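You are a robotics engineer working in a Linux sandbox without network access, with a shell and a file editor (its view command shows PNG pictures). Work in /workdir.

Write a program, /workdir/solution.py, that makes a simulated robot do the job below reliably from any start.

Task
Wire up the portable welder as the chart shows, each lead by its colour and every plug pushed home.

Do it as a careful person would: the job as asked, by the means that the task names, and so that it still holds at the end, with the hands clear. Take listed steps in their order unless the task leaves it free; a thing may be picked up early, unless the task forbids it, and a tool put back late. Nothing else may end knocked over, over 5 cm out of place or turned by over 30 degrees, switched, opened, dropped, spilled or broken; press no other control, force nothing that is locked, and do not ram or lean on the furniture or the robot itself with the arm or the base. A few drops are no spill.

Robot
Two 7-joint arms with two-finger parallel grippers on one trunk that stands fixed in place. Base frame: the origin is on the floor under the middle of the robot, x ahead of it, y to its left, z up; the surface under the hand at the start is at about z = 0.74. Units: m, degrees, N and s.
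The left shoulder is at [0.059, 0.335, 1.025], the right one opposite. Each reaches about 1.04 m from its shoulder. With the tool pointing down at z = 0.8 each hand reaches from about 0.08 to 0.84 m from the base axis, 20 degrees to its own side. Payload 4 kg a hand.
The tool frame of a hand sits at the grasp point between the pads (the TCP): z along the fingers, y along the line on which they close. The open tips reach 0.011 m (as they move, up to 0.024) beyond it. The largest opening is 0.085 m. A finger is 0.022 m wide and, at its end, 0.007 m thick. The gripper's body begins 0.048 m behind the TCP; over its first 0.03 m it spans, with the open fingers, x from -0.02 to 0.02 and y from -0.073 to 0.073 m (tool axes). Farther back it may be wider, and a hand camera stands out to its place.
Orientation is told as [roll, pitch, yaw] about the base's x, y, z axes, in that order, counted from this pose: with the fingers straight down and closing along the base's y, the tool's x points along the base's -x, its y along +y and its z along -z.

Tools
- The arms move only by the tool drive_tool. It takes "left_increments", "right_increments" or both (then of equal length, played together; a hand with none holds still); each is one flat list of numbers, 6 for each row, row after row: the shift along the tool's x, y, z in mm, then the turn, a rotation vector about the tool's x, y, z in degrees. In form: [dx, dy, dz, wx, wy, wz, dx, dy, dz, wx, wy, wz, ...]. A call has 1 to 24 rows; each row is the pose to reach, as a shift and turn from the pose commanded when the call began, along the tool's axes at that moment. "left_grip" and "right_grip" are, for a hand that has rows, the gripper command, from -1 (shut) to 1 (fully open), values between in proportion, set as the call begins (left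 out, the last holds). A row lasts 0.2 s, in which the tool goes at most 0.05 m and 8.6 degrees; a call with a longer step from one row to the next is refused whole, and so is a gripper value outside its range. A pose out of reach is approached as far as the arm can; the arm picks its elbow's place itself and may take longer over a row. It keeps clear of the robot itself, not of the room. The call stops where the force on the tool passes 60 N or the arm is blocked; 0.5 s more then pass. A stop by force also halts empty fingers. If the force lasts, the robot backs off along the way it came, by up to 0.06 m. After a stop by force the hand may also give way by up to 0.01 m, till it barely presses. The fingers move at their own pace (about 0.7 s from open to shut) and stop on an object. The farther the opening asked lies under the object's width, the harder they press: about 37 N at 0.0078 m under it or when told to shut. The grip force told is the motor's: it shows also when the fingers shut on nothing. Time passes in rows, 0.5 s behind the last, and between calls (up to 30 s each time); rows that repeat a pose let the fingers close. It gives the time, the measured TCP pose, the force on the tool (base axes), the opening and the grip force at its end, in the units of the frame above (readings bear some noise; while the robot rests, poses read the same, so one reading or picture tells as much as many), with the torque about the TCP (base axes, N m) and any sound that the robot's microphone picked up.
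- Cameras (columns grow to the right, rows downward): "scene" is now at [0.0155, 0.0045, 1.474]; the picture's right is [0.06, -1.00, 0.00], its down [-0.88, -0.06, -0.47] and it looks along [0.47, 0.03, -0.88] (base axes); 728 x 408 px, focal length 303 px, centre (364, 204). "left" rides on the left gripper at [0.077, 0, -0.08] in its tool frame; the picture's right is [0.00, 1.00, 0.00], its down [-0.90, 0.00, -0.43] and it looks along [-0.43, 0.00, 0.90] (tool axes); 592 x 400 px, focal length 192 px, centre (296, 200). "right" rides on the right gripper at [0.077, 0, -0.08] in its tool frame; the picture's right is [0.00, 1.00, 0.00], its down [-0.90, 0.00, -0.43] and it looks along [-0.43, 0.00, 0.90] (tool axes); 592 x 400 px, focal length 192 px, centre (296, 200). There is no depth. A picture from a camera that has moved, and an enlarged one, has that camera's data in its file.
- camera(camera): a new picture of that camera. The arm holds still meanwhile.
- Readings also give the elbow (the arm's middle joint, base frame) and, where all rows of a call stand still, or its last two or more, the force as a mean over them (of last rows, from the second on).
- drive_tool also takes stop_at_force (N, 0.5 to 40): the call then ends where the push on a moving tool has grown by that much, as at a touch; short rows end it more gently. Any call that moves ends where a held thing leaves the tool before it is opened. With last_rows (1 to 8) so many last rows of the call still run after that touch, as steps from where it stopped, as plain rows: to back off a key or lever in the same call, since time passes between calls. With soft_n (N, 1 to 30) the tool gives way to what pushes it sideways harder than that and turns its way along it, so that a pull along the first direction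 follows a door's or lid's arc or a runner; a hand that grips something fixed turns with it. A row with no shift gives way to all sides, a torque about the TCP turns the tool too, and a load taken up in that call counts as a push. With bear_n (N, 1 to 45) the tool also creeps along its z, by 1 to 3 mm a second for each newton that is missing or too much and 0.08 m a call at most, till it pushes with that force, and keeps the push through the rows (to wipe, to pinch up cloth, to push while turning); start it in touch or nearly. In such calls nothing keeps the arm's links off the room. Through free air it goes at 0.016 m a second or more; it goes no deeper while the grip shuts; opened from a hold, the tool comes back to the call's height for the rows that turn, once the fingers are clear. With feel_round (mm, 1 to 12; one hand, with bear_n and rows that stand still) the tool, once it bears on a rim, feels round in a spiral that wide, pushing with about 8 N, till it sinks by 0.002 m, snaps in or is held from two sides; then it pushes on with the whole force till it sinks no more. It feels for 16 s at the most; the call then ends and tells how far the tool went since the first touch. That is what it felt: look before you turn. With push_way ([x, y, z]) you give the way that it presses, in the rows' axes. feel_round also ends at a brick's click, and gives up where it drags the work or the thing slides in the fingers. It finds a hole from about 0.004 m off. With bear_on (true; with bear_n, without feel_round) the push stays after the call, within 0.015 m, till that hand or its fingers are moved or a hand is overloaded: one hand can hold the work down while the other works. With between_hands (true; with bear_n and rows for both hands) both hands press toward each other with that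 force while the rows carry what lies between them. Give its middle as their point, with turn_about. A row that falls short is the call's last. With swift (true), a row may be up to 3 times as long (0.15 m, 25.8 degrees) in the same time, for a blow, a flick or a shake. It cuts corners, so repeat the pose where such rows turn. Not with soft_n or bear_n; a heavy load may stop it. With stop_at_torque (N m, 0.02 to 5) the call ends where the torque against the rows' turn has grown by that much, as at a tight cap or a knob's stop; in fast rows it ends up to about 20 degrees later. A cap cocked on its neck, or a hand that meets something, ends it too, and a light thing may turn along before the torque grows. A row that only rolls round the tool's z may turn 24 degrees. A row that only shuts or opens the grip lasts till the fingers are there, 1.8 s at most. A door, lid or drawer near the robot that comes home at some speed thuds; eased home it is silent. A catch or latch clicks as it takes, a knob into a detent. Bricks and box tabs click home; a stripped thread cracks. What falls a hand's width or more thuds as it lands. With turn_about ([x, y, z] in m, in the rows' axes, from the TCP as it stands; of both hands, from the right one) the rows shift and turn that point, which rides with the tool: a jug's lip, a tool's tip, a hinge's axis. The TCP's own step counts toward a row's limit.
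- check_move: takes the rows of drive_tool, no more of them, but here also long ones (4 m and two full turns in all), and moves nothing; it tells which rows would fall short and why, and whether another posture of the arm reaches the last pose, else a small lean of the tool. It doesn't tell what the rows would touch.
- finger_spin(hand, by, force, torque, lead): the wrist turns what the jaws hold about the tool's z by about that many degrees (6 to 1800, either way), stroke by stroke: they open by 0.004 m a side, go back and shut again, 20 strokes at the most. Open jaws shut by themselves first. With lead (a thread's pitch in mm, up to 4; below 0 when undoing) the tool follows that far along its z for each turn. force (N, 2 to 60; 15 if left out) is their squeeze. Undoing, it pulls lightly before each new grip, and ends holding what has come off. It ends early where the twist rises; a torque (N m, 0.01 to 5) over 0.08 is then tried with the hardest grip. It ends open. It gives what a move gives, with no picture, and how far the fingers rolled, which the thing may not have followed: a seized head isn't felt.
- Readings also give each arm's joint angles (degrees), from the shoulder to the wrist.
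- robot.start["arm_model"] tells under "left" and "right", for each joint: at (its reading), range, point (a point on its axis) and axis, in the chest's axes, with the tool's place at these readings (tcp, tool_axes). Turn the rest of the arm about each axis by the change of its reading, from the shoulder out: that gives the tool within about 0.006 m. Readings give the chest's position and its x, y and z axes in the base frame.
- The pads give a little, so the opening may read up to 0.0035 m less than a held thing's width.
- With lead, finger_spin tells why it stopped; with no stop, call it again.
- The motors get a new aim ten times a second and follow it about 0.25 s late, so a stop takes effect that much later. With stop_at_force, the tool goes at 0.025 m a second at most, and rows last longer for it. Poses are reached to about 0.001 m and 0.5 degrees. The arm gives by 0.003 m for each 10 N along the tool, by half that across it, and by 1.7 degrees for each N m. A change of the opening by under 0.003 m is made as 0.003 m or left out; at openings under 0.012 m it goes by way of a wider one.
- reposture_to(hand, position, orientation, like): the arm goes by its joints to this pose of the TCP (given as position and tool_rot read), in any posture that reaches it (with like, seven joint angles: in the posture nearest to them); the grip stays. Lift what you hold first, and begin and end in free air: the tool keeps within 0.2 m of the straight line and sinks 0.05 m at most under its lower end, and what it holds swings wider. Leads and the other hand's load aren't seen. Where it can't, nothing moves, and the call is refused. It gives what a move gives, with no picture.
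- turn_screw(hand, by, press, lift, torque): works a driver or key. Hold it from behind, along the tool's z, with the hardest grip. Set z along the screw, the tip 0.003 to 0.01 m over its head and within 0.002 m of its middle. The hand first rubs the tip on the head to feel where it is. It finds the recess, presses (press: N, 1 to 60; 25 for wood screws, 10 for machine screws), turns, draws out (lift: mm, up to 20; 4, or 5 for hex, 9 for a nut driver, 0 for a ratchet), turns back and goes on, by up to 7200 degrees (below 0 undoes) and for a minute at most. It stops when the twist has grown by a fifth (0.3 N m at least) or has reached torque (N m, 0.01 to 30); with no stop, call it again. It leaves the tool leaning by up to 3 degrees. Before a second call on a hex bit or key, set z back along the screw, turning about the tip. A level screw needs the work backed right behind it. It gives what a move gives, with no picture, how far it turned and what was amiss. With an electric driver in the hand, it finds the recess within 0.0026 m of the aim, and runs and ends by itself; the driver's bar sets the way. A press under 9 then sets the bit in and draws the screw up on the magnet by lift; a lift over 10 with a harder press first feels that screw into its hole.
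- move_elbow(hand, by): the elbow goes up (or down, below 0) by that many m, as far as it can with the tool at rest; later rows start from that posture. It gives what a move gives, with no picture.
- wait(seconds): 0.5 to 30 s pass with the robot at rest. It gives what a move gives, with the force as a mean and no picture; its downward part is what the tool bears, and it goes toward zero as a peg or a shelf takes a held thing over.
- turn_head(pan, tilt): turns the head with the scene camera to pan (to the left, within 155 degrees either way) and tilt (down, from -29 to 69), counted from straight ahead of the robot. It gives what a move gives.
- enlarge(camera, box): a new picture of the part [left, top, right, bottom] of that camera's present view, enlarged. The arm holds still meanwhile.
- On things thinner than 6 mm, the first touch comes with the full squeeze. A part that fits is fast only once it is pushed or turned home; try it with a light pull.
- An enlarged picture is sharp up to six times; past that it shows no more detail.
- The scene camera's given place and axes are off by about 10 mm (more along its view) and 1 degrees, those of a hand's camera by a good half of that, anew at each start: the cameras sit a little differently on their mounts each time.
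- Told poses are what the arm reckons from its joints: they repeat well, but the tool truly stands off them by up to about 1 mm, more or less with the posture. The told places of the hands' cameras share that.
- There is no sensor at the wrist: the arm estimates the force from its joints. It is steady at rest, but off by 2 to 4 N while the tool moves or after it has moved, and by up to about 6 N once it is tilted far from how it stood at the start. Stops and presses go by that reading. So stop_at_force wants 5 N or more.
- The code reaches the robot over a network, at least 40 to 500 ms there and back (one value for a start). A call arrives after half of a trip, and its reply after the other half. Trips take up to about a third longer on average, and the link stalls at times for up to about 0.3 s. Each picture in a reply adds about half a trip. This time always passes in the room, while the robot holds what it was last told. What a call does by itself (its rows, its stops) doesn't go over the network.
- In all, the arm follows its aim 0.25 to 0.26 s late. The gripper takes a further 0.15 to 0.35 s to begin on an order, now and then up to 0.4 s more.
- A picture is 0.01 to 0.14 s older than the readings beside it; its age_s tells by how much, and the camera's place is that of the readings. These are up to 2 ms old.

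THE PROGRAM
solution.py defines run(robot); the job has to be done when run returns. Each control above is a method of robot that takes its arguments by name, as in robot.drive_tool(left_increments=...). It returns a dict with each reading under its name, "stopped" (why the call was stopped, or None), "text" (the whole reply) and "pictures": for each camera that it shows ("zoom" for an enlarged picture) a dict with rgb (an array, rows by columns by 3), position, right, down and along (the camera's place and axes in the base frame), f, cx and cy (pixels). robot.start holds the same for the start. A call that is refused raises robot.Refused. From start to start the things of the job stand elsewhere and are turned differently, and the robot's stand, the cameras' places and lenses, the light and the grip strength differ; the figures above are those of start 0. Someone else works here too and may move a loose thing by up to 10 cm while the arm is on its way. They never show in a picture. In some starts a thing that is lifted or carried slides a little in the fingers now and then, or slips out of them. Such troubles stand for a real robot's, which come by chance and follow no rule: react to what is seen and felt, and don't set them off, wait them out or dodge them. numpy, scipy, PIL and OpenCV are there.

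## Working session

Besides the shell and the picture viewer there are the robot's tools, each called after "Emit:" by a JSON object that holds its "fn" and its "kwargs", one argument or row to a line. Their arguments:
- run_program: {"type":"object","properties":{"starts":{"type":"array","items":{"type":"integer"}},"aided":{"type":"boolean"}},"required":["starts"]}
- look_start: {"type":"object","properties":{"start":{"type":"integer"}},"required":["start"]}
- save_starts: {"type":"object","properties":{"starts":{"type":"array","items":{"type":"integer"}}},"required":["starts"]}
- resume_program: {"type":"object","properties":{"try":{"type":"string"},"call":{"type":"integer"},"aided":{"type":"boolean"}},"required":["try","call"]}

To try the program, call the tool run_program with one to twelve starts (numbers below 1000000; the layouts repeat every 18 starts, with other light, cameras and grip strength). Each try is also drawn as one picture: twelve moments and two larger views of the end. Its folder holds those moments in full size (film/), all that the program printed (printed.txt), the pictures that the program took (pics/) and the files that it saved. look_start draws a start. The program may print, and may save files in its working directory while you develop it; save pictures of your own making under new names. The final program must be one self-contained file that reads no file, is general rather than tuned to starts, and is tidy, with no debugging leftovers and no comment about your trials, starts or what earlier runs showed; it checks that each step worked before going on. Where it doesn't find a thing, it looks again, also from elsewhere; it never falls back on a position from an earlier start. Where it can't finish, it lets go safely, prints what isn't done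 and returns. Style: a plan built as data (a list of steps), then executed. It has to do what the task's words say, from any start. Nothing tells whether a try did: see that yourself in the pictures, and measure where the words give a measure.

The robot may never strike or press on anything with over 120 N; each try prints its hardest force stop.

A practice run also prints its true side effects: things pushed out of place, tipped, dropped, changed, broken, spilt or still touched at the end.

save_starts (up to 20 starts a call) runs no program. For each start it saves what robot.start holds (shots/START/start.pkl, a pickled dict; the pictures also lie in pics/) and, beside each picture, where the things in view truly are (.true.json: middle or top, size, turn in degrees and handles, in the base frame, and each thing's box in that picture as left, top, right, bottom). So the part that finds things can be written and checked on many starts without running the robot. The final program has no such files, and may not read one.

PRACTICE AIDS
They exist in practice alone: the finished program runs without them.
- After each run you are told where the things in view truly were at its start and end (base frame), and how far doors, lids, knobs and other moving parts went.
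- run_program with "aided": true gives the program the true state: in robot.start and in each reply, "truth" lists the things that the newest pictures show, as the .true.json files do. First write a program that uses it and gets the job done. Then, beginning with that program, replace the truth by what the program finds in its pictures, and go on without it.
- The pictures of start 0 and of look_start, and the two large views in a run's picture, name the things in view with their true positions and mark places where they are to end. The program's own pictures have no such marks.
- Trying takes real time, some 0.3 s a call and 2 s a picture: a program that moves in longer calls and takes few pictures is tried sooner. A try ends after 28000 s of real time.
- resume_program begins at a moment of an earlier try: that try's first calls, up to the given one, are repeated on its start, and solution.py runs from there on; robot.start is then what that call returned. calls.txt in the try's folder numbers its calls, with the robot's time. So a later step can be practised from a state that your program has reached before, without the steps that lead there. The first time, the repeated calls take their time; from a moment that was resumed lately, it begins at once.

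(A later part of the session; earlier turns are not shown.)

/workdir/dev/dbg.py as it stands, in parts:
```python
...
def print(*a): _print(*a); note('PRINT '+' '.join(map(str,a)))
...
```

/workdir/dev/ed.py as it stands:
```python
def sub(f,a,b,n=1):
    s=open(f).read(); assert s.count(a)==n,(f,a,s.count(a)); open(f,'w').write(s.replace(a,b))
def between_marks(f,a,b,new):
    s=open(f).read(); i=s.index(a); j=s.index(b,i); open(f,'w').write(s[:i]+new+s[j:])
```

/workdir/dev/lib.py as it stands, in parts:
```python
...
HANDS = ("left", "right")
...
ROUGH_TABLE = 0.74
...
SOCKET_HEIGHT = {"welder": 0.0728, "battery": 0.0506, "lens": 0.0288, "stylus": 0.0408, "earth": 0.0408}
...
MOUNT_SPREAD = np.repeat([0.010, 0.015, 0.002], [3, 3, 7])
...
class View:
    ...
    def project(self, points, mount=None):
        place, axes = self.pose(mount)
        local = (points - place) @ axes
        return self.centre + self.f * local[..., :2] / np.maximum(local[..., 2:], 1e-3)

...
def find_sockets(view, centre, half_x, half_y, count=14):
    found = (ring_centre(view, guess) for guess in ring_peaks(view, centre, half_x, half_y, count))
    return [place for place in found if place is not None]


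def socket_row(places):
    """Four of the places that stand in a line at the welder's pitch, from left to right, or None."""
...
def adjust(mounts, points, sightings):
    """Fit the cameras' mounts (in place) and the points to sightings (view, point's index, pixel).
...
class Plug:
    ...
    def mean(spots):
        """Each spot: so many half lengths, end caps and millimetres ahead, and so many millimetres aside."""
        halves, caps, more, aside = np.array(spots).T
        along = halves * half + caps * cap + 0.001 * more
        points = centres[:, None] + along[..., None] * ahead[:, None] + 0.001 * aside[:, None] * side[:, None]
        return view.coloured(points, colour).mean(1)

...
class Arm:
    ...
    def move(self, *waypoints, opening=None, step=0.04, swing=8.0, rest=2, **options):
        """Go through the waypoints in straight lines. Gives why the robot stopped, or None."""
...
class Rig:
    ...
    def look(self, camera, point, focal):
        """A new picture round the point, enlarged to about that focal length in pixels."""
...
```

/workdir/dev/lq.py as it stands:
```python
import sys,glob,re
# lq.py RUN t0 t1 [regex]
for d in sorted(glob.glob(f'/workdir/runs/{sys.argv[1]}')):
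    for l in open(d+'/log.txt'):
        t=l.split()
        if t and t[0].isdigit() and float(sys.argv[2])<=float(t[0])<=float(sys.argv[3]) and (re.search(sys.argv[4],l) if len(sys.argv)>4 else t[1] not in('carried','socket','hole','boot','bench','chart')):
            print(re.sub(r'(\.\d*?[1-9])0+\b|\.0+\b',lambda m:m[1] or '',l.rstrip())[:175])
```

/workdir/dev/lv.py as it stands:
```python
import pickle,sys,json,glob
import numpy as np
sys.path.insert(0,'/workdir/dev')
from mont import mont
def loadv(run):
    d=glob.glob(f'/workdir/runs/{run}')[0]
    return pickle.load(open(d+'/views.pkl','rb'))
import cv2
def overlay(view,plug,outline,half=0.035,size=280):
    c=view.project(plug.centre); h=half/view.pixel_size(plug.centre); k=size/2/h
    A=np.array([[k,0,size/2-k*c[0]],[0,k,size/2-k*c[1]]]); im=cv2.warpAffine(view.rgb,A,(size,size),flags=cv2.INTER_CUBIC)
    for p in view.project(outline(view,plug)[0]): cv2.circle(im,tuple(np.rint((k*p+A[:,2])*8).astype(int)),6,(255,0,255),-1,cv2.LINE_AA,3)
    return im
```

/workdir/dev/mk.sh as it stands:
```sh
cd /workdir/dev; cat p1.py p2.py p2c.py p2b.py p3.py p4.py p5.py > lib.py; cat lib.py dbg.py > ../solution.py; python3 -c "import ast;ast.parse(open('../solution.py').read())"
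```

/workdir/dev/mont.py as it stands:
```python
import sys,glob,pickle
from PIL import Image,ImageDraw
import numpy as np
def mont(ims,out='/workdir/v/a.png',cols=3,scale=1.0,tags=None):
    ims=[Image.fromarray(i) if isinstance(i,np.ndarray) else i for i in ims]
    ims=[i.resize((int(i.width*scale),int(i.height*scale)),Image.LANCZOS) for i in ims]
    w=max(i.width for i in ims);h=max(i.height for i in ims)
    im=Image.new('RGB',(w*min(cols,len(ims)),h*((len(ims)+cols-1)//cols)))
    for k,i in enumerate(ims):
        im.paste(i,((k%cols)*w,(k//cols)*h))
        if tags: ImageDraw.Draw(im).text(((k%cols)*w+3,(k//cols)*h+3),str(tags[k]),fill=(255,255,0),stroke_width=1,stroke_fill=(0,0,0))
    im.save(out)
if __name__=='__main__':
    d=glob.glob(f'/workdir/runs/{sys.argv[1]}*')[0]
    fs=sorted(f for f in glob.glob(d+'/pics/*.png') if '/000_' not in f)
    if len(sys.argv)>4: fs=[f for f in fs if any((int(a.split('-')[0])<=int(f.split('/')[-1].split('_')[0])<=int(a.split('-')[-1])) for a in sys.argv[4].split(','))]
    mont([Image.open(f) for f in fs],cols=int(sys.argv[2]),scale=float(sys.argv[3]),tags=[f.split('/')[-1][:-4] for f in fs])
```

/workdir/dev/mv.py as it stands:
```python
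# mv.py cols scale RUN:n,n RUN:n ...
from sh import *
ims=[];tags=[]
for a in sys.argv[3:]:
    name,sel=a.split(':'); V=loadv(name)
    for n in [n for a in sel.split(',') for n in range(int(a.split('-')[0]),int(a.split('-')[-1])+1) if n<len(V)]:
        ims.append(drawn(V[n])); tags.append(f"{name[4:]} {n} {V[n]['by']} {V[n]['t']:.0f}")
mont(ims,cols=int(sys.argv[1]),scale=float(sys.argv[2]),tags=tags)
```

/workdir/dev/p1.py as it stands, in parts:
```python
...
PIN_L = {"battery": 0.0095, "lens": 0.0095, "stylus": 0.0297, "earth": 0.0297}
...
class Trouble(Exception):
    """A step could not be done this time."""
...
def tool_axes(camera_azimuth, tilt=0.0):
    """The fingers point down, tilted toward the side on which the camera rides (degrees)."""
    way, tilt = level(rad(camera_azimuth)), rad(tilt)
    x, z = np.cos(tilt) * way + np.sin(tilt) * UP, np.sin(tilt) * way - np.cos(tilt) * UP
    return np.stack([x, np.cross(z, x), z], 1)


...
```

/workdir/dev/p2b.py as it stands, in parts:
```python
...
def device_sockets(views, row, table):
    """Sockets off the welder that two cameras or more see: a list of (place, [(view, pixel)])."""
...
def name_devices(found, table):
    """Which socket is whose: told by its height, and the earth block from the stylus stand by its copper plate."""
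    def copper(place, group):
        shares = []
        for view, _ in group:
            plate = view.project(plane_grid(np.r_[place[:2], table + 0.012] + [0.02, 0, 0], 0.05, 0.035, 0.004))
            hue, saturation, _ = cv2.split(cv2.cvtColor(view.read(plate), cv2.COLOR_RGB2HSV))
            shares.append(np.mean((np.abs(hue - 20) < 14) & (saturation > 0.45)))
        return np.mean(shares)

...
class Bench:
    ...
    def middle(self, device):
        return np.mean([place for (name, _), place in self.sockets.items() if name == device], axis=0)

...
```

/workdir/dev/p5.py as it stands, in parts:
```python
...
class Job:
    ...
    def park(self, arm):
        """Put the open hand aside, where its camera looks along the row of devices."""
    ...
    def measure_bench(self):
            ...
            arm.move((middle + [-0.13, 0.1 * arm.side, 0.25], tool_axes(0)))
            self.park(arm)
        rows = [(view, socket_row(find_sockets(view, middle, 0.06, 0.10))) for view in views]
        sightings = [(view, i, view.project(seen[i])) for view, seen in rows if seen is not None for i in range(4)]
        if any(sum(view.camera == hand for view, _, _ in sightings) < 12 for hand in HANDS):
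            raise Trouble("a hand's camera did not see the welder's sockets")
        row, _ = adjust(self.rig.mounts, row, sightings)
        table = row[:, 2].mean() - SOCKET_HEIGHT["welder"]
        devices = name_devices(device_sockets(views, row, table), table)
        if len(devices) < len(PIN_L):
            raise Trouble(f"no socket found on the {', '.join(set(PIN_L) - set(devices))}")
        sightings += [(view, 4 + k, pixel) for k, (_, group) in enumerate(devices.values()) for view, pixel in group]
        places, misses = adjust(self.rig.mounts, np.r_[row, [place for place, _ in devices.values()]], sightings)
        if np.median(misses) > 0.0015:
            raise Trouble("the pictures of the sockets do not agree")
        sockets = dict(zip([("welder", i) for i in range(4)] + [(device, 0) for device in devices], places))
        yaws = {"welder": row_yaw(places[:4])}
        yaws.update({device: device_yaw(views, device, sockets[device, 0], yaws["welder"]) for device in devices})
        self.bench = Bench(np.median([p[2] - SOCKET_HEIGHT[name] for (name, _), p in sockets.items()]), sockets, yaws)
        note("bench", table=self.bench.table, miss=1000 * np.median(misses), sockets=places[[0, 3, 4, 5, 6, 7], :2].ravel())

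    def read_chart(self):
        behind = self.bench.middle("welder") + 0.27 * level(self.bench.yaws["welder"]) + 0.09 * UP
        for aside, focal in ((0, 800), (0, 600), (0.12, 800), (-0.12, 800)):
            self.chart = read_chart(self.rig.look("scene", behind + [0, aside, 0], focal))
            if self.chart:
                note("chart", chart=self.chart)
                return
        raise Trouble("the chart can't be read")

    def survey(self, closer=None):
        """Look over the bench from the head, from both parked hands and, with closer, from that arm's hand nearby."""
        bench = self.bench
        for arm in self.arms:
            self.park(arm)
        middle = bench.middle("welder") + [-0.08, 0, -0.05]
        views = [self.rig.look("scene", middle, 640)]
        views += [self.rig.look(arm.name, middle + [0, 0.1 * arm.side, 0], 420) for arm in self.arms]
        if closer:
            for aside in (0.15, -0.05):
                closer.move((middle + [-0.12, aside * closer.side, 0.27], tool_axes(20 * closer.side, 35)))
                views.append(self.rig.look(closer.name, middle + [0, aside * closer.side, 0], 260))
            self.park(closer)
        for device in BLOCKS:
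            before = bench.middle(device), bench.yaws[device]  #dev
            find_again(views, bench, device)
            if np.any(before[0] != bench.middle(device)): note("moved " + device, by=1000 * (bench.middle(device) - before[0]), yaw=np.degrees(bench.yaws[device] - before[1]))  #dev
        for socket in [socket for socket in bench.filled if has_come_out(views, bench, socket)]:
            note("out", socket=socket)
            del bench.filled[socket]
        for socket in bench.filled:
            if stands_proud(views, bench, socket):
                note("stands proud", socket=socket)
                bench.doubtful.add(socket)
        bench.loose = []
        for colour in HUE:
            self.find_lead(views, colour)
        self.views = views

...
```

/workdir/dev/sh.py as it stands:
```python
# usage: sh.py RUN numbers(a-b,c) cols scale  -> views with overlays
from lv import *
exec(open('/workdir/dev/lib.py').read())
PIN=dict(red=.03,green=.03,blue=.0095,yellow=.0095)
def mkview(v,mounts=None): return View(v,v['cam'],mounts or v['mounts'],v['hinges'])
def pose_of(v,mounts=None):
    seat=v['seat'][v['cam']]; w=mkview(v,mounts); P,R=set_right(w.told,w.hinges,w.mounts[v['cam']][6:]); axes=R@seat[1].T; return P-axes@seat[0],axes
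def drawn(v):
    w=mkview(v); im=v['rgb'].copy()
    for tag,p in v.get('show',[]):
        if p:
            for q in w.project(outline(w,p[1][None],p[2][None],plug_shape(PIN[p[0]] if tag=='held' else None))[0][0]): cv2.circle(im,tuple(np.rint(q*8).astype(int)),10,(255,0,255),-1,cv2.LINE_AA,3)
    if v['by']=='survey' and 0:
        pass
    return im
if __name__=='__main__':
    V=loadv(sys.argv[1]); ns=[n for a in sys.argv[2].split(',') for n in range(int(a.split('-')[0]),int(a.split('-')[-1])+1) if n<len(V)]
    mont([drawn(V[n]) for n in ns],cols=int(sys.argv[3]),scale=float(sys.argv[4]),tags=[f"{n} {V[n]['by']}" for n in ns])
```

```bash
cd /workdir/dev; grep "route\|PRINT\|bench" ../runs/069_start215/log.txt | cut -c1-200; cat cov1.txt cov2.txt | grep "^17 " | head -40 | cut -c1-110
```

```text
68 bench table=0.739 miss=0.064 sockets=[0.459 0.178 0.470 0.053 0.429 0.373 0.439 0.273 0.436 0.064 0.485 -0.145]
88 route arm=left socket=('earth', 0) style=[78 0.000 0.022 0.000] s=0.000 at=[0.307 -0.017 0.747] gcost=0.480 cost=2.8 tried=1
165 route arm=left socket=None style=[70 -8.0 0.030 0.000] s=0.000 at=[0.331 -0.077 0.747] gcost=1.6 cost=2.2 tried=1
210 route arm=right socket=('welder', 2) style=[70 0.000 0.030 0.000] s=0.000 at=[0.297 -0.060 0.747] gcost=0.320 cost=2.3 tried=1
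279 route arm=right socket=('welder', 1) style=[78 0.000 0.022 0.000] s=0.000 at=[0.292 0.153 0.747] gcost=0.480 cost=2.3 tried=1
352 route arm=right socket=('battery', 0) style=[70 0.000 0.030 0.000] s=0.000 at=[0.264 0.161 0.747] gcost=0.320 cost=2.9 tried=1
436 route arm=right socket=('welder', 0) style=[78 8.0 0.022 0.000] s=0.000 at=[0.383 0.019 0.747] gcost=1.7 cost=4.0 tried=1
511 route arm=right socket=('lens', 0) style=[78 0.000 0.030 0.000] s=0.000 at=[0.304 0.056 0.747] gcost=0.000 cost=4.0 tried=1
607 route arm=left socket=('welder', 3) style=[78 0.000 0.022 0.000] s=0.000 at=[0.373 0.248 0.746] gcost=0.480 cost=3.6 tried=1
673 route arm=left socket=('stylus', 0) style=[78 0.000 0.030 0.000] s=0.000 at=[0.334 0.226 0.748] gcost=0.000 cost=3.5 tried=1
748 PRINT Done: all plugs are home. 
17 blue ('welder', 0) [0.331 0.181 0.746] -163 0.2 92 0.5 right (0, 1) 0.9
17 green ('earth', 0) [0.291 0.095 0.746] 134 0.0 220 0.5 left (0, 1) 0.9
17 red ('stylus', 0) [0.276 0.064 0.746] 88 0.0 0 None None None 0.2
17 red ('stylus', 0) [0.31  0.084 0.746] 155 0.0 0 None None None 0.1
17 red ('welder', 3) [0.324 0.268 0.746] 78 0.0 0 None None None 0.1
17 yellow ('welder', 1) [0.303 0.262 0.746] 2 0.0 69 0.5 right (0, 1) 0.5
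17 green ('earth', 0) [0.329 0.049 0.746] 38 0.0 198 0.5 left (0, 1) 0.8
17 blue ('lens', 0) [0.327 0.292 0.746] 173 0.0 22 2.0 right (0, 1) 0.6
17 yellow ('battery', 0) [ 0.273 -0.047  0.746] -160 0.0 226 1.7 right (1, 3) 3.2
17 green ('earth', 0) [ 0.293 -0.119  0.746] -73 0.0 150 0.8 left (0, 1) 0.8
17 blue ('welder', 0) [0.303 0.315 0.746] 166 0.0 77 0.3 right (0, 1) 0.7
17 yellow ('welder', 1) [0.27  0.353 0.746] 167 0.0 19 1.4 left (0, 1) 0.7
17 green ('earth', 0) [0.243 0.167 0.746] -123 0.0 131 2.4 left (0, 3) 2.6
17 blue ('lens', 0) [0.284 0.253 0.746] 39 0.0 20 2.6 right (0, 1) 0.5
17 red ('stylus', 0) [0.275 0.093 0.746] -113 0.0 0 None None None 0.1
17 blue ('lens', 0) [0.257 0.199 0.746] -173 0.0 38 0.9 right (0, 1) 0.5
17 yellow ('battery', 0) [0.313 0.11  0.746] 126 0.0 93 0.7 right (0, 1) 1.0
17 red ('welder', 3) [ 0.3   -0.067  0.746] 165 0.0 0 None None None 0.2
17 blue ('lens', 0) [0.3   0.272 0.746] -8 0.0 13 1.2 right (0, 1) 0.5
17 blue ('lens', 0) [0.318 0.282 0.746] 99 0.0 20 1.8 right (0, 1) 0.6
17 green ('earth', 0) [0.287 0.145 0.746] 50 0.0 390 0.9 left (0, 3) 2.9
17 yellow ('battery', 0) [0.294 0.072 0.746] 42 0.0 150 0.9 right (0, 3) 2.8
17 blue ('lens', 0) [0.242 0.286 0.746] -100 0.0 3 3.1 right (0, 1) 0.5
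17 red ('stylus', 0) [ 0.272 -0.09   0.746] -13 0.0 0 None None None 0.1
17 yellow ('battery', 0) [0.292 0.157 0.746] 154 0.0 82 0.7 right (0, 1) 0.9
17 green ('earth', 0) [ 0.27  -0.08   0.746] -42 0.0 170 1.3 right (0, 1) 0.9
```

```bash
cd /workdir/dev; grep "moved\|bench" ../runs/069_start215/log.txt | grep -v close | cut -c1-200; echo; grep -H " moved [a-z]* by" ../runs/0[4-6]*/log.txt | cut -c1-140 | tail -40; sed -n 1,91p p2b.py
```

```text
68 bench table=0.739 miss=0.064 sockets=[0.459 0.178 0.470 0.053 0.429 0.373 0.439 0.273 0.436 0.064 0.485 -0.145]
68 moved stylus by=[-0.188 10.5 0.000] yaw=13.0
200 moved stylus by=[12.9 -118 0.000] yaw=-9.0
748 moved welder by=[-2.1 0.354 0.000] yaw=-1.5

../runs/058_start127/log.txt:559 moved lens by=[2.3 0.823 0.000] yaw=-1.000
../runs/058_start127/log.txt:626 moved welder by=[-0.462 -0.355 0.000] yaw=-0.821
../runs/058_start132/log.txt:489 moved earth by=[-1.3 1.7 0.000] yaw=-1.0
../runs/058_start38/log.txt:1110 moved lens by=[2.3 1.1 0.000] yaw=-1.000
../runs/059_start101/log.txt:662 moved stylus by=[0.280 -2.7 0.000] yaw=1.000
../runs/059_start101/log.txt:772 moved welder by=[-0.581 -0.229 0.000] yaw=-1.4
../runs/059_start101/log.txt:772 moved stylus by=[0.484 3.0 0.000] yaw=-3.0
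../runs/059_start101/log.txt:818 moved welder by=[0.605 0.252 0.000] yaw=1.5
../runs/059_start101/log.txt:928 moved welder by=[-0.819 -0.707 0.000] yaw=-1.0
../runs/059_start101/log.txt:1323 moved stylus by=[-1.3 2.8 0.000] yaw=1.0
../runs/059_start101/log.txt:1340 moved stylus by=[0.648 -2.6 0.000] yaw=1.0
../runs/059_start102/log.txt:1189 moved stylus by=[6.0 0.571 0.000] yaw=-1.000
../runs/059_start104/log.txt:578 moved welder by=[-2.4 0.423 0.000] yaw=-2.0
../runs/059_start104/log.txt:603 moved welder by=[2.3 -0.478 0.000] yaw=2.0
../runs/059_start140/log.txt:329 moved battery by=[1.0 1.7 0.000] yaw=1.000
../runs/060_start200/log.txt:552 moved welder by=[-1.5 0.307 0.000] yaw=-1.5
../runs/060_start200/log.txt:638 moved welder by=[0.995 -0.241 0.000] yaw=2.0
../runs/060_start201/log.txt:367 moved battery by=[-6.0 -2.9 0.000] yaw=-1.0
../runs/060_start201/log.txt:599 moved welder by=[-1.4 -0.363 0.000] yaw=-1.1
../runs/060_start204/log.txt:691 moved welder by=[-1.2 0.363 0.000] yaw=-0.812
../runs/060_start205/log.txt:523 moved welder by=[-0.966 -0.166 0.000] yaw=-0.414
../runs/060_start206/log.txt:583 moved lens by=[-1.6 -3.6 0.000] yaw=3.0
../runs/060_start206/log.txt:660 moved welder by=[-1.7 -0.132 0.000] yaw=1.3
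../runs/060_start206/log.txt:660 moved lens by=[1.4 3.1 0.000] yaw=-3.0
../runs/060_start208/log.txt:544 moved welder by=[-1.3 0.334 0.000] yaw=-0.925
../runs/060_start208/log.txt:544 moved battery by=[-1.7 4.1 0.000] yaw=-1.000
../runs/060_start208/log.txt:618 moved welder by=[1.2 0.922 0.000] yaw=1.3
../runs/060_start208/log.txt:618 moved battery by=[0.550 -4.1 0.000] yaw=-1.0
../runs/060_start209/log.txt:224 moved earth by=[-0.599 7.5 0.000] yaw=-3.0
../runs/060_start209/log.txt:300 moved earth by=[1.5 -6.5 0.000] yaw=3.0
../runs/060_start209/log.txt:546 moved earth by=[-2.1 7.3 0.000] yaw=-3.0
../runs/060_start209/log.txt:636 moved earth by=[1.8 -7.2 0.000] yaw=3.0
../runs/060_start209/log.txt:770 moved lens by=[-6.5 -28.7 0.000] yaw=21.0
../runs/068_start209/log.txt:637 moved earth by=[1.8 -7.3 0.000] yaw=3.0
../runs/068_start209/log.txt:711 moved lens by=[-0.614 6.6 0.000] yaw=-1.000
../runs/068_start209/log.txt:793 moved lens by=[1.0 -6.4 0.000] yaw=1.000
../runs/069_start215/log.txt:68 moved stylus by=[-0.188 10.5 0.000] yaw=13.0
../runs/069_start215/log.txt:200 moved stylus by=[12.9 -118 0.000] yaw=-9.0
../runs/069_start215/log.txt:748 moved welder by=[-2.1 0.354 0.000] yaw=-1.5
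../runs/069_start217/log.txt:728 moved lens by=[6.5 2.5 0.000] yaw=-1.000


# ---------------------------------------------------------------- the bench

def nearest_point(rays):
    """The point nearest to the rays (place, way), and its greatest distance from one of them."""
    flats = [np.eye(3) - np.outer(way, way) for _, way in rays]
    point = np.linalg.lstsq(sum(flats), sum(flat @ place for flat, (place, _) in zip(flats, rays)), rcond=None)[0]
    return point, max(np.linalg.norm(flat @ (point - place)) for flat, (place, _) in zip(flats, rays))


def device_sockets(views, row, table):
    """Sockets off the welder that two cameras or more see: a list of (place, [(view, pixel)])."""
    middle = np.r_[row.mean(0)[:2], table + SOCKET_HEIGHT["stylus"]]
    seen = [(view, view.project(place)) for view in views for place in find_sockets(view, middle, 0.16, 0.45, 20)]
    seen = [(view, pixel) for view, pixel in seen
            if np.linalg.norm(view.at_height(pixel, row[0, 2]) - row, axis=1).min() > 0.01]
    groups = []
    for (a, at_a), (b, at_b) in combinations(seen, 2):
        place, miss = nearest_point([a.ray(at_a), b.ray(at_b)])
        if a.camera != b.camera and miss < 0.004 and abs(place[2] - middle[2]) < 0.02:
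            group = [(view, pixel) for view, pixel in seen
                     if np.linalg.norm(view.project(place) - pixel) * view.pixel_size(place) < 0.005]
            groups.append((nearest_point([view.ray(pixel) for view, pixel in group])[0], group))
    kept = []
    for place, group in sorted(groups, key=lambda g: -len(g[1])):
        if all(np.linalg.norm(place - other) > 0.04 for other, _ in kept):
            kept.append((place, group))
    return kept


def name_devices(found, table):
    """Which socket is whose: told by its height, and the earth block from the stylus stand by its copper plate."""
    def copper(place, group):
        shares = []
        for view, _ in group:
            plate = view.project(plane_grid(np.r_[place[:2], table + 0.012] + [0.02, 0, 0], 0.05, 0.035, 0.004))
            hue, saturation, _ = cv2.split(cv2.cvtColor(view.read(plate), cv2.COLOR_RGB2HSV))
            shares.append(np.mean((np.abs(hue - 20) < 14) & (saturation > 0.45)))
        return np.mean(shares)

    names = list(PIN_L)
    cost = np.array([[abs(place[2] - table - SOCKET_HEIGHT[name]) / 0.006 + ((copper(place, group) > 0.2) != (name == "earth"))
                      for place, group in found] for name in names]).reshape(len(names), -1)
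    return {names[i]: found[k] for i, k in zip(*linear_sum_assignment(np.minimum(cost, 1.0))) if cost[i, k] < 1}


def row_yaw(row):
    return np.arctan2(*(row[0] - row[-1])[1::-1]) - np.pi / 2


def device_yaw(views, device, socket, near):
    """The way, near the given one, in which the edges of the device's top run back from its front."""
    front, back, _, half, height = BLOCKS[device][0]
    yaws, scores = near + rad(np.arange(-45, 46, 2)), []
    for yaw in yaws:
        ahead, aside = level(yaw), level(yaw + np.pi / 2)
        top = socket + UP * (height - SOCKET_HEIGHT[device])
        edges = [(top + s * half * aside + np.outer(np.linspace(front, back, 14), ahead), aside) for s in (-1, 1)]
        edges += [(top + x * ahead + np.outer(np.linspace(-half, half, 14), aside), ahead) for x in (front, back)]
        score = 0.0
        for view in views:
            for line, normal in edges:
                pixels = view.project(line + np.multiply.outer([-0.004, -0.002, 0, 0.002, 0.004], normal)[:, None])
                shade = np.log(view.read(pixels) + 25)
                steps = np.clip(shade[2:] - shade[:-2], -0.25, 0.25) * view.inside(pixels[2])[:, None]
                score += np.linalg.norm(steps.mean(1), axis=-1).max()
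        scores.append(score)
    return yaws[np.argmax(scores)]


def read_chart(view):
    """The chart as {colour: (number of the welder's socket from the left, device)}, or None."""
    _, saturation, value = cv2.split(cv2.cvtColor(cv2.blur(view.rgb, (3, 3)).astype(np.float32), cv2.COLOR_RGB2HSV))
    paper = cv2.blur(((saturation < 0.45) & (value > 0.62 * np.percentile(value, 95))).astype(np.float32), (41, 41))
    ends = {}
    for colour in HUE:
        pixels = [p for p in view.blobs(colour)[0] if paper[int(p[1]), int(p[0])] > 0.3][:6]
        ends[colour] = [(a, b) for a, b in permutations(pixels, 2) if b[1] - a[1] > 25]
    best = (0.08, None)
    for choice in product(*ends.values()):
        dots = np.array(choice)
        orders = np.argsort(dots[..., 0], axis=0)
        rows = [dots[orders[:, k], k] for k in (0, 1)]
        uneven = max(np.abs(r - np.linspace(r[0], r[3], 4)).max() / (np.linalg.norm(r[3] - r[0]) + 1e-6) for r in rows)
        if uneven < best[0]:
            ranks = np.argsort(orders, axis=0)
            best = (uneven, {colour: (int(top), CHART_DEVICES[bottom]) for colour, (top, bottom) in zip(ends, ranks)})
    return best[1]
```

```bash
cd /workdir/dev; grep -n "^BLOCKS" -A8 p1.py; grep -n "^SOCKET_HEIGHT" p1.py; grep -n "def find_sockets" -A32 p1.py; cat > d215.py <<'E'
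from off import *
import glob,os
def calib(name):
    V=loadv(name); vs=[v for v in V if v['by']=='measure_bench']; b0=[v for v in V if v['by']=='survey'][0]
    views=[mkview(v,b0['mounts']) for v in vs]; S=b0['bench']['sockets']; row=np.array([S['welder',i] for i in range(4)])
    return views,row,b0['bench']['table'],S
if __name__=='__main__':
  for name in sys.argv[1:]:
    views,row,table,S=calib(name); found=device_sockets(views,row,table)
    print(name,len(views))
    for p,g in found: print('  ',p.round(3),round(1000*(p[2]-table),1),len(g),[v.camera[0] for v,_ in g])
    print('  ',{k:p.round(3) for k,(p,g) in name_devices(found,table).items()})
E
python3 d215.py 069_start215 069_start214
```

```text
37:BLOCKS = {
38-    "welder": [(-0.028, 0.083, -0.092, 0.092, 0.072), (-0.042, 0.0, -0.066, -0.034, 0.048), (0.135, 0.30, -0.22, 0.22, 0.27)],
39-    "battery": [(-0.025, 0.086, -0.036, 0.036, 0.050)],
40-    "lens": [(-0.025, 0.086, -0.036, 0.036, 0.028), (0.045, 0.090, -0.038, 0.038, 0.110)],
41-    "stylus": [(-0.025, 0.086, -0.036, 0.036, 0.040), (0.035, 0.088, -0.038, 0.038, 0.115)],
42-    "earth": [(-0.026, 0.085, -0.036, 0.036, 0.014), (-0.020, 0.020, -0.020, 0.020, 0.040)],
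43-}
44-
45-# The hand, in its tool frame: how far the pads reach and half their width; the arm's resting posture.
33:SOCKET_HEIGHT = {"welder": 0.0728, "battery": 0.0506, "lens": 0.0288, "stylus": 0.0408, "earth": 0.0408}
298:def find_sockets(view, centre, half_x, half_y, count=14):
299-    found = (ring_centre(view, guess) for guess in ring_peaks(view, centre, half_x, half_y, count))
300-    return [place for place in found if place is not None]
301-
302-
303-def socket_row(places):
304-    """Four of the places that stand in a line at the welder's pitch, from left to right, or None."""
305-    for first in places:
306-        for last in places:
307-            if first[1] > last[1] and abs(np.linalg.norm(last - first) / (3 * SOCKET_PITCH) - 1) < 0.12:
308-                wanted = np.linspace(first, last, 4)
309-                row = np.array([min(places, key=lambda p: np.linalg.norm(p - w)) for w in wanted])
310-                if np.abs(row - wanted).max() < 0.003:
311-                    return row
312-    return None
313-
314-
315-def adjust(mounts, points, sightings):
316-    """Fit the cameras' mounts (in place) and the points to sightings (view, point's index, pixel).
317-
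318-    Gives the points and by how much each sighting misses, in metres.
319-    """
320-    cameras = list(mounts)
321-    groups = {}
322-    for number, (view, _, _) in enumerate(sightings):
323-        groups.setdefault(view, []).append(number)
324-    index, pixels = np.array([s[1] for s in sightings]), np.array([s[2] for s in sightings])
325-    sizes = np.array([view.pixel_size(points[i]) for view, i, _ in sightings])[:, None]
326-
327-    def split(x):
328-        return x[:-points.size].reshape(len(cameras), -1), x[-points.size:].reshape(-1, 3)
329-
330-    def residuals(x):
069_start215 11
   [ 0.449 -0.044  0.78 ] 41.0 9 ['s', 's', 'l', 'l', 'l', 'r', 'r', 'r', 'r']
   [0.439 0.273 0.768] 28.6 8 ['s', 's', 'l', 'l', 'l', 'r', 'r', 'r']
   [ 0.485 -0.145  0.78 ] 41.0 5 ['s', 'l', 'r', 'r', 'r']
   [0.429 0.373 0.789] 49.3 4 ['s', 'l', 'l', 'r']
   {'battery': array([0.429, 0.373, 0.789]), 'lens': array([0.439, 0.273, 0.768]), 'stylus': array([ 0.449, -0.044,  0.78 ]), 'earth': array([ 0.485, -0.145,  0.78 ])}
069_start214 12
   [0.554 0.234 0.769] 28.9 9 ['s', 's', 'l', 'l', 'l', 'l', 'r', 'r', 'r']
   [ 0.564 -0.096  0.781] 40.9 9 ['s', 's', 'l', 'l', 'l', 'l', 'r', 'r', 'r']
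   [ 0.559 -0.203  0.781] 40.8 9 ['s', 'l', 'l', 'l', 'l', 'r', 'r', 'r', 'r']
   [0.573 0.33  0.79 ] 50.3 5 ['s', 'l', 'l', 'r', 'r']
   {'battery': array([0.573, 0.33 , 0.79 ]), 'lens': array([0.554, 0.234, 0.769]), 'stylus': array([ 0.564, -0.096,  0.781]), 'earth': array([ 0.559, -0.203,  0.781])}
```

```bash
cd /workdir/dev; cat > d215.py <<'E'
from off import *
import glob,os
def calib(name):
    V=loadv(name); first=[i for i,v in enumerate(V) if v['by']=='survey'][0]
    vs=[v for v in V[:first] if v['by']=='measure_bench']; fw=[v for v in V[:first] if v['by']=='find_welder'][-1]
    mounts={c:0*MOUNT_SPREAD for c in ('scene',)+HANDS}
    guess=np.array([0.48,0,ROUGH_TABLE+SOCKET_HEIGHT['welder']]); row=socket_row(find_sockets(mkview(fw,mounts),guess,0.2,0.3)); middle=row.mean(0)
    views=[mkview(v,mounts) for v in vs]
    rows = [(view, socket_row(find_sockets(view, middle, 0.06, 0.10))) for view in views]
    sightings = [(view, i, view.project(seen[i])) for view, seen in rows if seen is not None for i in range(4)]
    row,_=adjust(mounts,row,sightings); table=row[:,2].mean()-SOCKET_HEIGHT['welder']
    return views,row,table,V[first]['bench']['sockets']
if __name__=='__main__':
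  for name in sys.argv[1:]:
    views,row,table,S=calib(name); found=device_sockets(views,row,table)
    print(name,len(views),row.mean(0).round(3))
    for p,g in found: print('  ',p.round(3),round(1000*(p[2]-table),1),len(g),[v.camera[0] for v,_ in g])
    print('  ',{k:p.round(3) for k,(p,g) in name_devices(found,table).items()})
E
python3 d215.py 069_start215
```

```text
069_start215 11 [0.465 0.115 0.812]
   [ 0.449 -0.044  0.78 ] 41.1 9 ['s', 's', 'l', 'l', 'l', 'r', 'r', 'r', 'r']
   [0.439 0.273 0.767] 28.5 8 ['s', 's', 'l', 'l', 'l', 'r', 'r', 'r']
   [ 0.485 -0.145  0.78 ] 41.0 5 ['s', 'l', 'r', 'r', 'r']
   [0.429 0.373 0.788] 49.3 4 ['s', 'l', 'l', 'r']
   [0.436 0.064 0.78 ] 40.7 2 ['l', 'r']
   {'battery': array([0.429, 0.373, 0.788]), 'lens': array([0.439, 0.273, 0.767]), 'stylus': array([0.436, 0.064, 0.78 ]), 'earth': array([ 0.485, -0.145,  0.78 ])}
```

```bash
cd /workdir/dev; cat > e2.py <<'E'
from ed import *
sub('p2b.py','''        if all(np.linalg.norm(place - other) > 0.04 for other, _ in kept):
            kept.append((place, group))''','''        if np.linalg.norm((row - place)[:, :2], axis=1).min() > 0.055 and all(np.linalg.norm(place - p) > 0.04 for p, _ in kept):
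            kept.append((place, group))''')
sub('p2b.py','''    cost = np.array([[abs(place[2] - table - SOCKET_HEIGHT[name]) / 0.006 + ((copper(place, group) > 0.2) != (name == "earth"))
                      for place, group in found] for name in names]).reshape(len(names), -1)''','''    cost = np.array([[abs(place[2] - table - SOCKET_HEIGHT[name]) / 0.007 + 0.8 / len(group)
                      + ((copper(place, group) > 0.2) != (name == "earth"))
                      for place, group in found] for name in names]).reshape(len(names), -1)''')
E
python3 e2.py; sh mk.sh; cat > d216.py <<'E'
from d215 import *
names=[os.path.basename(d) for d in sorted(glob.glob('../runs/0[4-6]*_start*')) if os.path.exists(d+'/views.pkl')]
for name in names[int(sys.argv[1])::2]:
    try: views,row,table,S=calib(name)
    except Exception as e: continue
    found=device_sockets(views,row,table); D=name_devices(found,table)
    extra=[(p.round(3).tolist(),round(1000*(p[2]-table),1),len(g)) for p,g in found if not any(p is q for q,_ in D.values())]
    print(name,[(k[0],len(g),round(1000*(p[2]-table-SOCKET_HEIGHT[k]),1),round(1000*np.linalg.norm(p-S[k,0]))) for k,(p,g) in D.items()],'rowgap',round(min(np.linalg.norm((row-p)[:,:2],axis=1).min() for p,_ in D.values()),3),extra,flush=True)
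E
(OMP_NUM_THREADS=1 timeout 560 python3 d216.py 0 > c1.txt &  OMP_NUM_THREADS=1 timeout 560 python3 d216.py 1 > c2.txt; wait); cat c1.txt c2.txt | wc -l; cat c1.txt c2.txt | sed 's/np.float64//g' | grep -v "\[\]$" | cut -c1-220; cat c1.txt c2.txt | sed 's/np.float64//g' | python3 -c "
import sys,re,numpy as np
R=[eval(l[l.index('['):l.index(' rowgap')]) for l in sys.stdin]
print('n devices',[len(r) for r in R if len(r)<4]); 
for k in 'blse':
    a=np.array([x[1:] for r in R for x in r if x[0]==k]); print(k,'sightings min',np.sort(a[:,0])[:5],'dz',a[:,1].min(),a[:,1].max(),'off',a[:,2].max())
"; cat c1.txt c2.txt | grep -o "rowgap [0-9.]*" | sort | head -2
```

```text
61
060_start205 [('b', 7, (-0.4), 0), ('l', 11, (0.3), 0), ('s', 12, (0.1), 1), ('e', 7, (-0.2), 1)] rowgap 0.087 [([0.513, 0.313, 0.762], (23.1), 2)]
069_start213 [('b', 7, (-0.8), 1), ('l', 12, (-0.1), 1), ('s', 10, (0.2), 1), ('e', 7, (0.2), 1)] rowgap 0.09 [([0.505, 0.269, 0.762], (22.6), 2)]
n devices []
b sightings min [2. 3. 3. 3. 3.] dz -1.9 0.7 off 3.0
l sightings min [8. 8. 8. 9. 9.] dz -0.6 0.7 off 2.0
s sightings min [8. 9. 9. 9. 9.] dz -0.4 0.5 off 109.0
e sightings min [5. 6. 6. 6. 6.] dz -0.6 0.6 off 2.0
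rowgap 0.086
rowgap 0.086
```

```bash
cd /workdir/dev; cat > e3.py <<'E'
from ed import *
sub('p5.py','''        devices = name_devices(device_sockets(views, row, table), table)
        if len(devices) < len(PIN_L):
            raise Trouble(f"no socket found on the {', '.join(set(PIN_L) - set(devices))}")
        sightings +=''','''        devices = self.find_devices(views, row, table)
        sightings +=''')
sub('p5.py','''    def read_chart(self):
''','''    def find_devices(self, views, row, table):
        """The sockets off the welder. While one is missing or seldom seen, the hands add views from nearby."""
        devices = name_devices(device_sockets(views, row, table), table)
        for arm in self.arms:
            if sum(len(group) > 2 for _, group in devices.values()) < len(PIN_L):
                views += self.look_closer(arm, row.mean(0) + BEFORE_WELDER)
                devices = name_devices(device_sockets(views, row, table), table)
        if len(devices) < len(PIN_L):
            raise Trouble(f"no socket found on the {', '.join(set(PIN_L) - set(devices))}")
        return devices

    def look_closer(self, arm, middle):
        """Two views of the bench from that arm's hand, which is then parked again."""
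        views = []
        for aside in (0.15, -0.05):
            arm.move((middle + [-0.12, aside * arm.side, 0.27], tool_axes(20 * arm.side, 35)))
            views.append(self.rig.look(arm.name, middle + [0, aside * arm.side, 0], 260))
        self.park(arm)
        return views

    def read_chart(self):
''')
sub('p5.py','''        middle = bench.middle("welder") + [-0.08, 0, -0.05]
''','''        middle = bench.middle("welder") + BEFORE_WELDER
''')
sub('p5.py','''            for aside in (0.15, -0.05):
                closer.move((middle + [-0.12, aside * closer.side, 0.27], tool_axes(20 * closer.side, 35)))
                views.append(self.rig.look(closer.name, middle + [0, aside * closer.side, 0], 260))
            self.park(closer)
''','''            views += self.look_closer(closer, middle)
''')
E
python3 e3.py; sed -n 1,75p p1.py
```

```text
"""Wire up the portable welder: both plugs of each lead go into the sockets that the chart gives for its colour.

A plug is taken from above, across its body, and turned pin down so that the hand's camera looks
over it at the socket. The cameras are first calibrated on the sockets themselves.
"""
from contextlib import suppress
from dataclasses import dataclass
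from itertools import combinations, islice, permutations, product

import cv2
import numpy as np
from scipy.ndimage import gaussian_filter
from scipy.optimize import least_squares, linear_sum_assignment
from scipy.spatial.distance import cdist
from scipy.spatial.transform import Rotation as Rot

UP = np.array([0.0, 0.0, 1.0])
TOOL_DOWN = np.diag([-1.0, 1.0, -1.0])
HANDS = ("left", "right")
SIDE = {"left": 1.0, "right": -1.0}
ROUGH_TABLE = 0.74
rad = np.radians

# Plugs: a cylindrical body with a tapered boot behind it and a pin in front.
BODY_R, BODY_L, ROUNDING, PIN_R = 0.00685, 0.028, 0.001, 0.0029
BOOT_L, BOOT_R = 0.010, (0.004, 0.0027)
CORD_L, CORD_R, CORD_STEP = 0.42, 0.002, 0.006
PIN_L = {"battery": 0.0095, "lens": 0.0095, "stylus": 0.0297, "earth": 0.0297}
HUE = {"red": 0.0, "yellow": 45.0, "green": 127.0, "blue": 220.0}

# Devices: the sockets' height, and blocks (front, back, right, left, height) about the sockets' middle.
# The welder's further blocks are its knob and the chart that stands behind it.
SOCKET_HEIGHT = {"welder": 0.0728, "battery": 0.0506, "lens": 0.0288, "stylus": 0.0408, "earth": 0.0408}
SOCKET_PITCH = 0.042
HOLE, WASHER = (0.0015, 0.0058), (0.008, 0.012)
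CHART_DEVICES = ("battery", "lens", "stylus", "earth")
BLOCKS = {
    "welder": [(-0.028, 0.083, -0.092, 0.092, 0.072), (-0.042, 0.0, -0.066, -0.034, 0.048), (0.135, 0.30, -0.22, 0.22, 0.27)],
    "battery": [(-0.025, 0.086, -0.036, 0.036, 0.050)],
    "lens": [(-0.025, 0.086, -0.036, 0.036, 0.028), (0.045, 0.090, -0.038, 0.038, 0.110)],
    "stylus": [(-0.025, 0.086, -0.036, 0.036, 0.040), (0.035, 0.088, -0.038, 0.038, 0.115)],
    "earth": [(-0.026, 0.085, -0.036, 0.036, 0.014), (-0.020, 0.020, -0.020, 0.020, 0.040)],
}

# The hand, in its tool frame: how far the pads reach and half their width; the arm's resting posture.
PAD_END, PAD_HALF = 0.024, 0.011
LIFT, CLEAR, ATTEMPTS = 0.09, 0.33, 8
PUSH, TUG, PUSH_STEP, CREEP = 26, 8, 0.0025, 0.25
ROLLS = (0, 8, -8, 16, -16, 30, -30, 50, -50, 75, -75, 105, -105, 140, -140, 180)
BEARINGS = rad(np.arange(0, 360, 15))
TRUNK_GAP = 0.12
PARKED = rad([-36, 10, 0, 90, -8, 85, -52])

# How far a camera's place and turn, and the readings of the joints that carry it, may be off.
MOUNT_SPREAD = np.repeat([0.010, 0.015, 0.002], [3, 3, 7])
# From where each hand looks at the welder to calibrate its camera: offset, camera azimuth and tilt.
CALIBRATION_POSES = [((-0.03, 0, 0.17), 90, 0), ((-0.09, 0, 0.16), 0, 0), ((-0.03, 0, 0.16), -80, 0), ((-0.13, 0, 0.11), -20, 45)]


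class Trouble(Exception):
    """A step could not be done this time."""


# ---------------------------------------------------------------- geometry

def unit(v):
    return v / np.maximum(np.linalg.norm(v, axis=-1, keepdims=True), 1e-12)


def level(azimuth):
    return np.array([np.cos(azimuth), np.sin(azimuth), 0.0])


def turn(rotvec):
    return Rot.from_rotvec(rotvec).as_matrix()
```

```bash
cd /workdir/dev; cat > e4.py <<'E'
from ed import *
sub('p1.py','''

class Trouble(Exception):''','''# Where the cameras look to see the whole bench, from the middle of the welder's sockets.
BEFORE_WELDER = np.array([-0.08, 0.0, -0.05])


class Trouble(Exception):''')
E
python3 e4.py; sh mk.sh; grep -c TRUNK_GAP p*.py; sed -n 55,66p p1.py; python3 lq.py 069_start219 0 1100 "met|touch|route|PRINT" | cut -c1-220
```

```text
p1.py:2
p2.py:0
p2b.py:0
p2c.py:0
p3.py:0
p4.py:0
p5.py:0
proud.py:0
MOUNT_SPREAD = np.repeat([0.010, 0.015, 0.002], [3, 3, 7])
# From where each hand looks at the welder to calibrate its camera: offset, camera azimuth and tilt.
CALIBRATION_POSES = [((-0.03, 0, 0.17), 90, 0), ((-0.09, 0, 0.16), 0, 0), ((-0.03, 0, 0.16), -80, 0), ((-0.13, 0, 0.11), -20, 45)]
# Where the cameras look to see the whole bench, from the middle of the welder's sockets.
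BEFORE_WELDER = np.array([-0.08, 0.0, -0.05])


class Trouble(Exception):
    """A step could not be done this time."""


# ---------------------------------------------------------------- geometry
104 route arm=left socket=('welder', 2) style=[78 0 0.022 0] s=0 at=[0.337 -0.122 0.747] gcost=0.48 cost=2.6 tried=1
111 touch short=[-0.563 -0.263 -0.358] F=[0.8 -1.7 2.7] stopped=False
178 route arm=left socket=None style=[60 0 0.034 25] s=0 at=[0.416 -0.116 0.749] gcost=1.6 cost=2.3 tried=1
185 touch short=[-0.237 0.271 -1] F=[-2.1 0.9 2.5] stopped=False
219 route arm=left socket=('earth', 0) style=[70 0 0.03 0] s=0 at=[0.391 -0.109 0.747] gcost=0.32 cost=3 tried=1
226 touch short=[0.008 0.08 -0.718] F=[-0.2 -0.4 2.9] stopped=False
294 route arm=right socket=('battery', 0) style=[78 0 0.03 0] s=0 at=[0.385 0.052 0.747] gcost=0.459 cost=2.4 tried=1
301 touch short=[-0.526 0.458 -0.661] F=[-1.9 -0.6 1.5] stopped=False
370 route arm=left socket=('welder', 1) style=[78 0 0.03 0] s=0 at=[0.445 0.055 0.747] gcost=3 cost=4.6 tried=1
377 touch short=[0.251 0.419 -1.1] F=[0.8 2.5 2.9] stopped=False
449 route arm=left socket=('welder', 0) style=[78 0 0.022 0] s=0 at=[0.477 -0.095 0.747] gcost=0.922 cost=2.2 tried=1
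456 touch short=[0.133 -0.102 -0.257] F=[-0.5 -3.1 4.5] stopped=False
524 route arm=right socket=('lens', 0) style=[78 0 0.03 0] s=0 at=[0.431 -0.066 0.748] gcost=0.027 cost=2.6 tried=1
531 touch short=[1.9 1.2 4.1] F=[-0.2 -2 1.3] stopped=True
535 PRINT blue lead: the fingers met something on their way down
550 route arm=right socket=('lens', 0) style=[78 0 0.03 0] s=0 at=[0.432 -0.066 0.748] gcost=2 cost=6.1 tried=1
557 touch short=[1.3 0.433 3.8] F=[0.2 -1.1 0] stopped=True
561 PRINT blue lead: the fingers met something on their way down
576 route arm=right socket=('lens', 0) style=[78 0 0.03 0] s=0 at=[0.432 -0.066 0.748] gcost=4 cost=6.6 tried=1
583 touch short=[2.1 0.529 3.9] F=[0 -0.7 0.1] stopped=True
587 PRINT blue lead: the fingers met something on their way down
610 route arm=left socket=None style=[90 0 0.03 0] s=0.03 at=[0.458 -0.081 0.75] gcost=1.9 cost=2.5 tried=1
616 touch short=[0.254 -0.099 -0.946] F=[-1.6 2.3 4.6] stopped=False
655 route arm=right socket=('lens', 0) style=[78 0 0.03 0] s=0 at=[0.417 -0.084 0.749] gcost=0 cost=2.8 tried=1
662 touch short=[0.159 0.783 -0.841] F=[-1.5 1.4 3.3] stopped=False
758 route arm=left socket=None style=[45 0 0.034 -25] s=0 at=[0.508 -0.023 0.747] gcost=2.5 cost=3.5 tried=1
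765 touch short=[0.271 -0.88 -0.929] F=[-0.7 -1.5 1.6] stopped=False
801 route arm=left socket=None style=[70 0 0.03 0] s=0.054 at=[0.459 0.058 0.748] gcost=4.9 cost=5.3 tried=1
808 touch short=[0.521 -0.249 -0.515] F=[0.5 -0.6 2.5] stopped=False
845 route arm=left socket=None style=[70 0 0.03 0] s=0.042 at=[0.413 0.045 0.747] gcost=5.7 cost=6.2 tried=1
852 touch short=[-0.113 -0.849 -0.762] F=[-1.7 0 2.7] stopped=False
892 route arm=left socket=None style=[45 0 0.043 -52] s=0 at=[0.418 -0.022 0.748] gcost=4.8 cost=5.5 tried=1
899 touch short=[-0.087 -0.302 -1.5] F=[-0.9 -1.8 0.1] stopped=False
931 route arm=left socket=('welder', 3) style=[78 0 0.03 0] s=0 at=[0.39 -0.029 0.747] gcost=0.109 cost=2.1 tried=1
938 touch short=[0.239 0.333 -0.807] F=[0.7 0.1 3] stopped=False
997 route arm=right socket=('stylus', 0) style=[78 0 0.03 0] s=0 at=[0.437 -0.093 0.749] gcost=0 cost=3 tried=1
1004 touch short=[-0.463 -0.433 -0.805] F=[1.3 0.6 -0.7] stopped=False
1073 PRINT Done: all plugs are home.
```

```bash
cd /workdir/dev; python3 - <<'E'
from lv import *
V=loadv('069_start219')
print([(i,v['by'],round(v['t'])) for i,v in enumerate(V) if 515<v['t']<535 or 740<v['t']<935])
E
```

```text
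[(63, 'survey', 515), (64, 'survey', 515), (65, 'survey', 515), (66, 'look_closely', 527), (88, 'survey', 746), (89, 'survey', 746), (90, 'survey', 746), (91, 'fetch', 761), (92, 'survey', 791), (93, 'survey', 791), (94, 'survey', 791), (95, 'fetch', 803), (96, 'survey', 834), (97, 'survey', 834), (98, 'survey', 834), (99, 'fetch', 848), (100, 'survey', 879), (101, 'survey', 879), (102, 'survey', 879), (103, 'fetch', 895), (104, 'survey', 923), (105, 'survey', 923), (106, 'survey', 923), (107, 'look_closely', 934)]
```

```bash
cd /workdir/dev; python3 mv.py 3 0.85 069_start219:66,91,95,99,103,107
```

```text
(no output)
```

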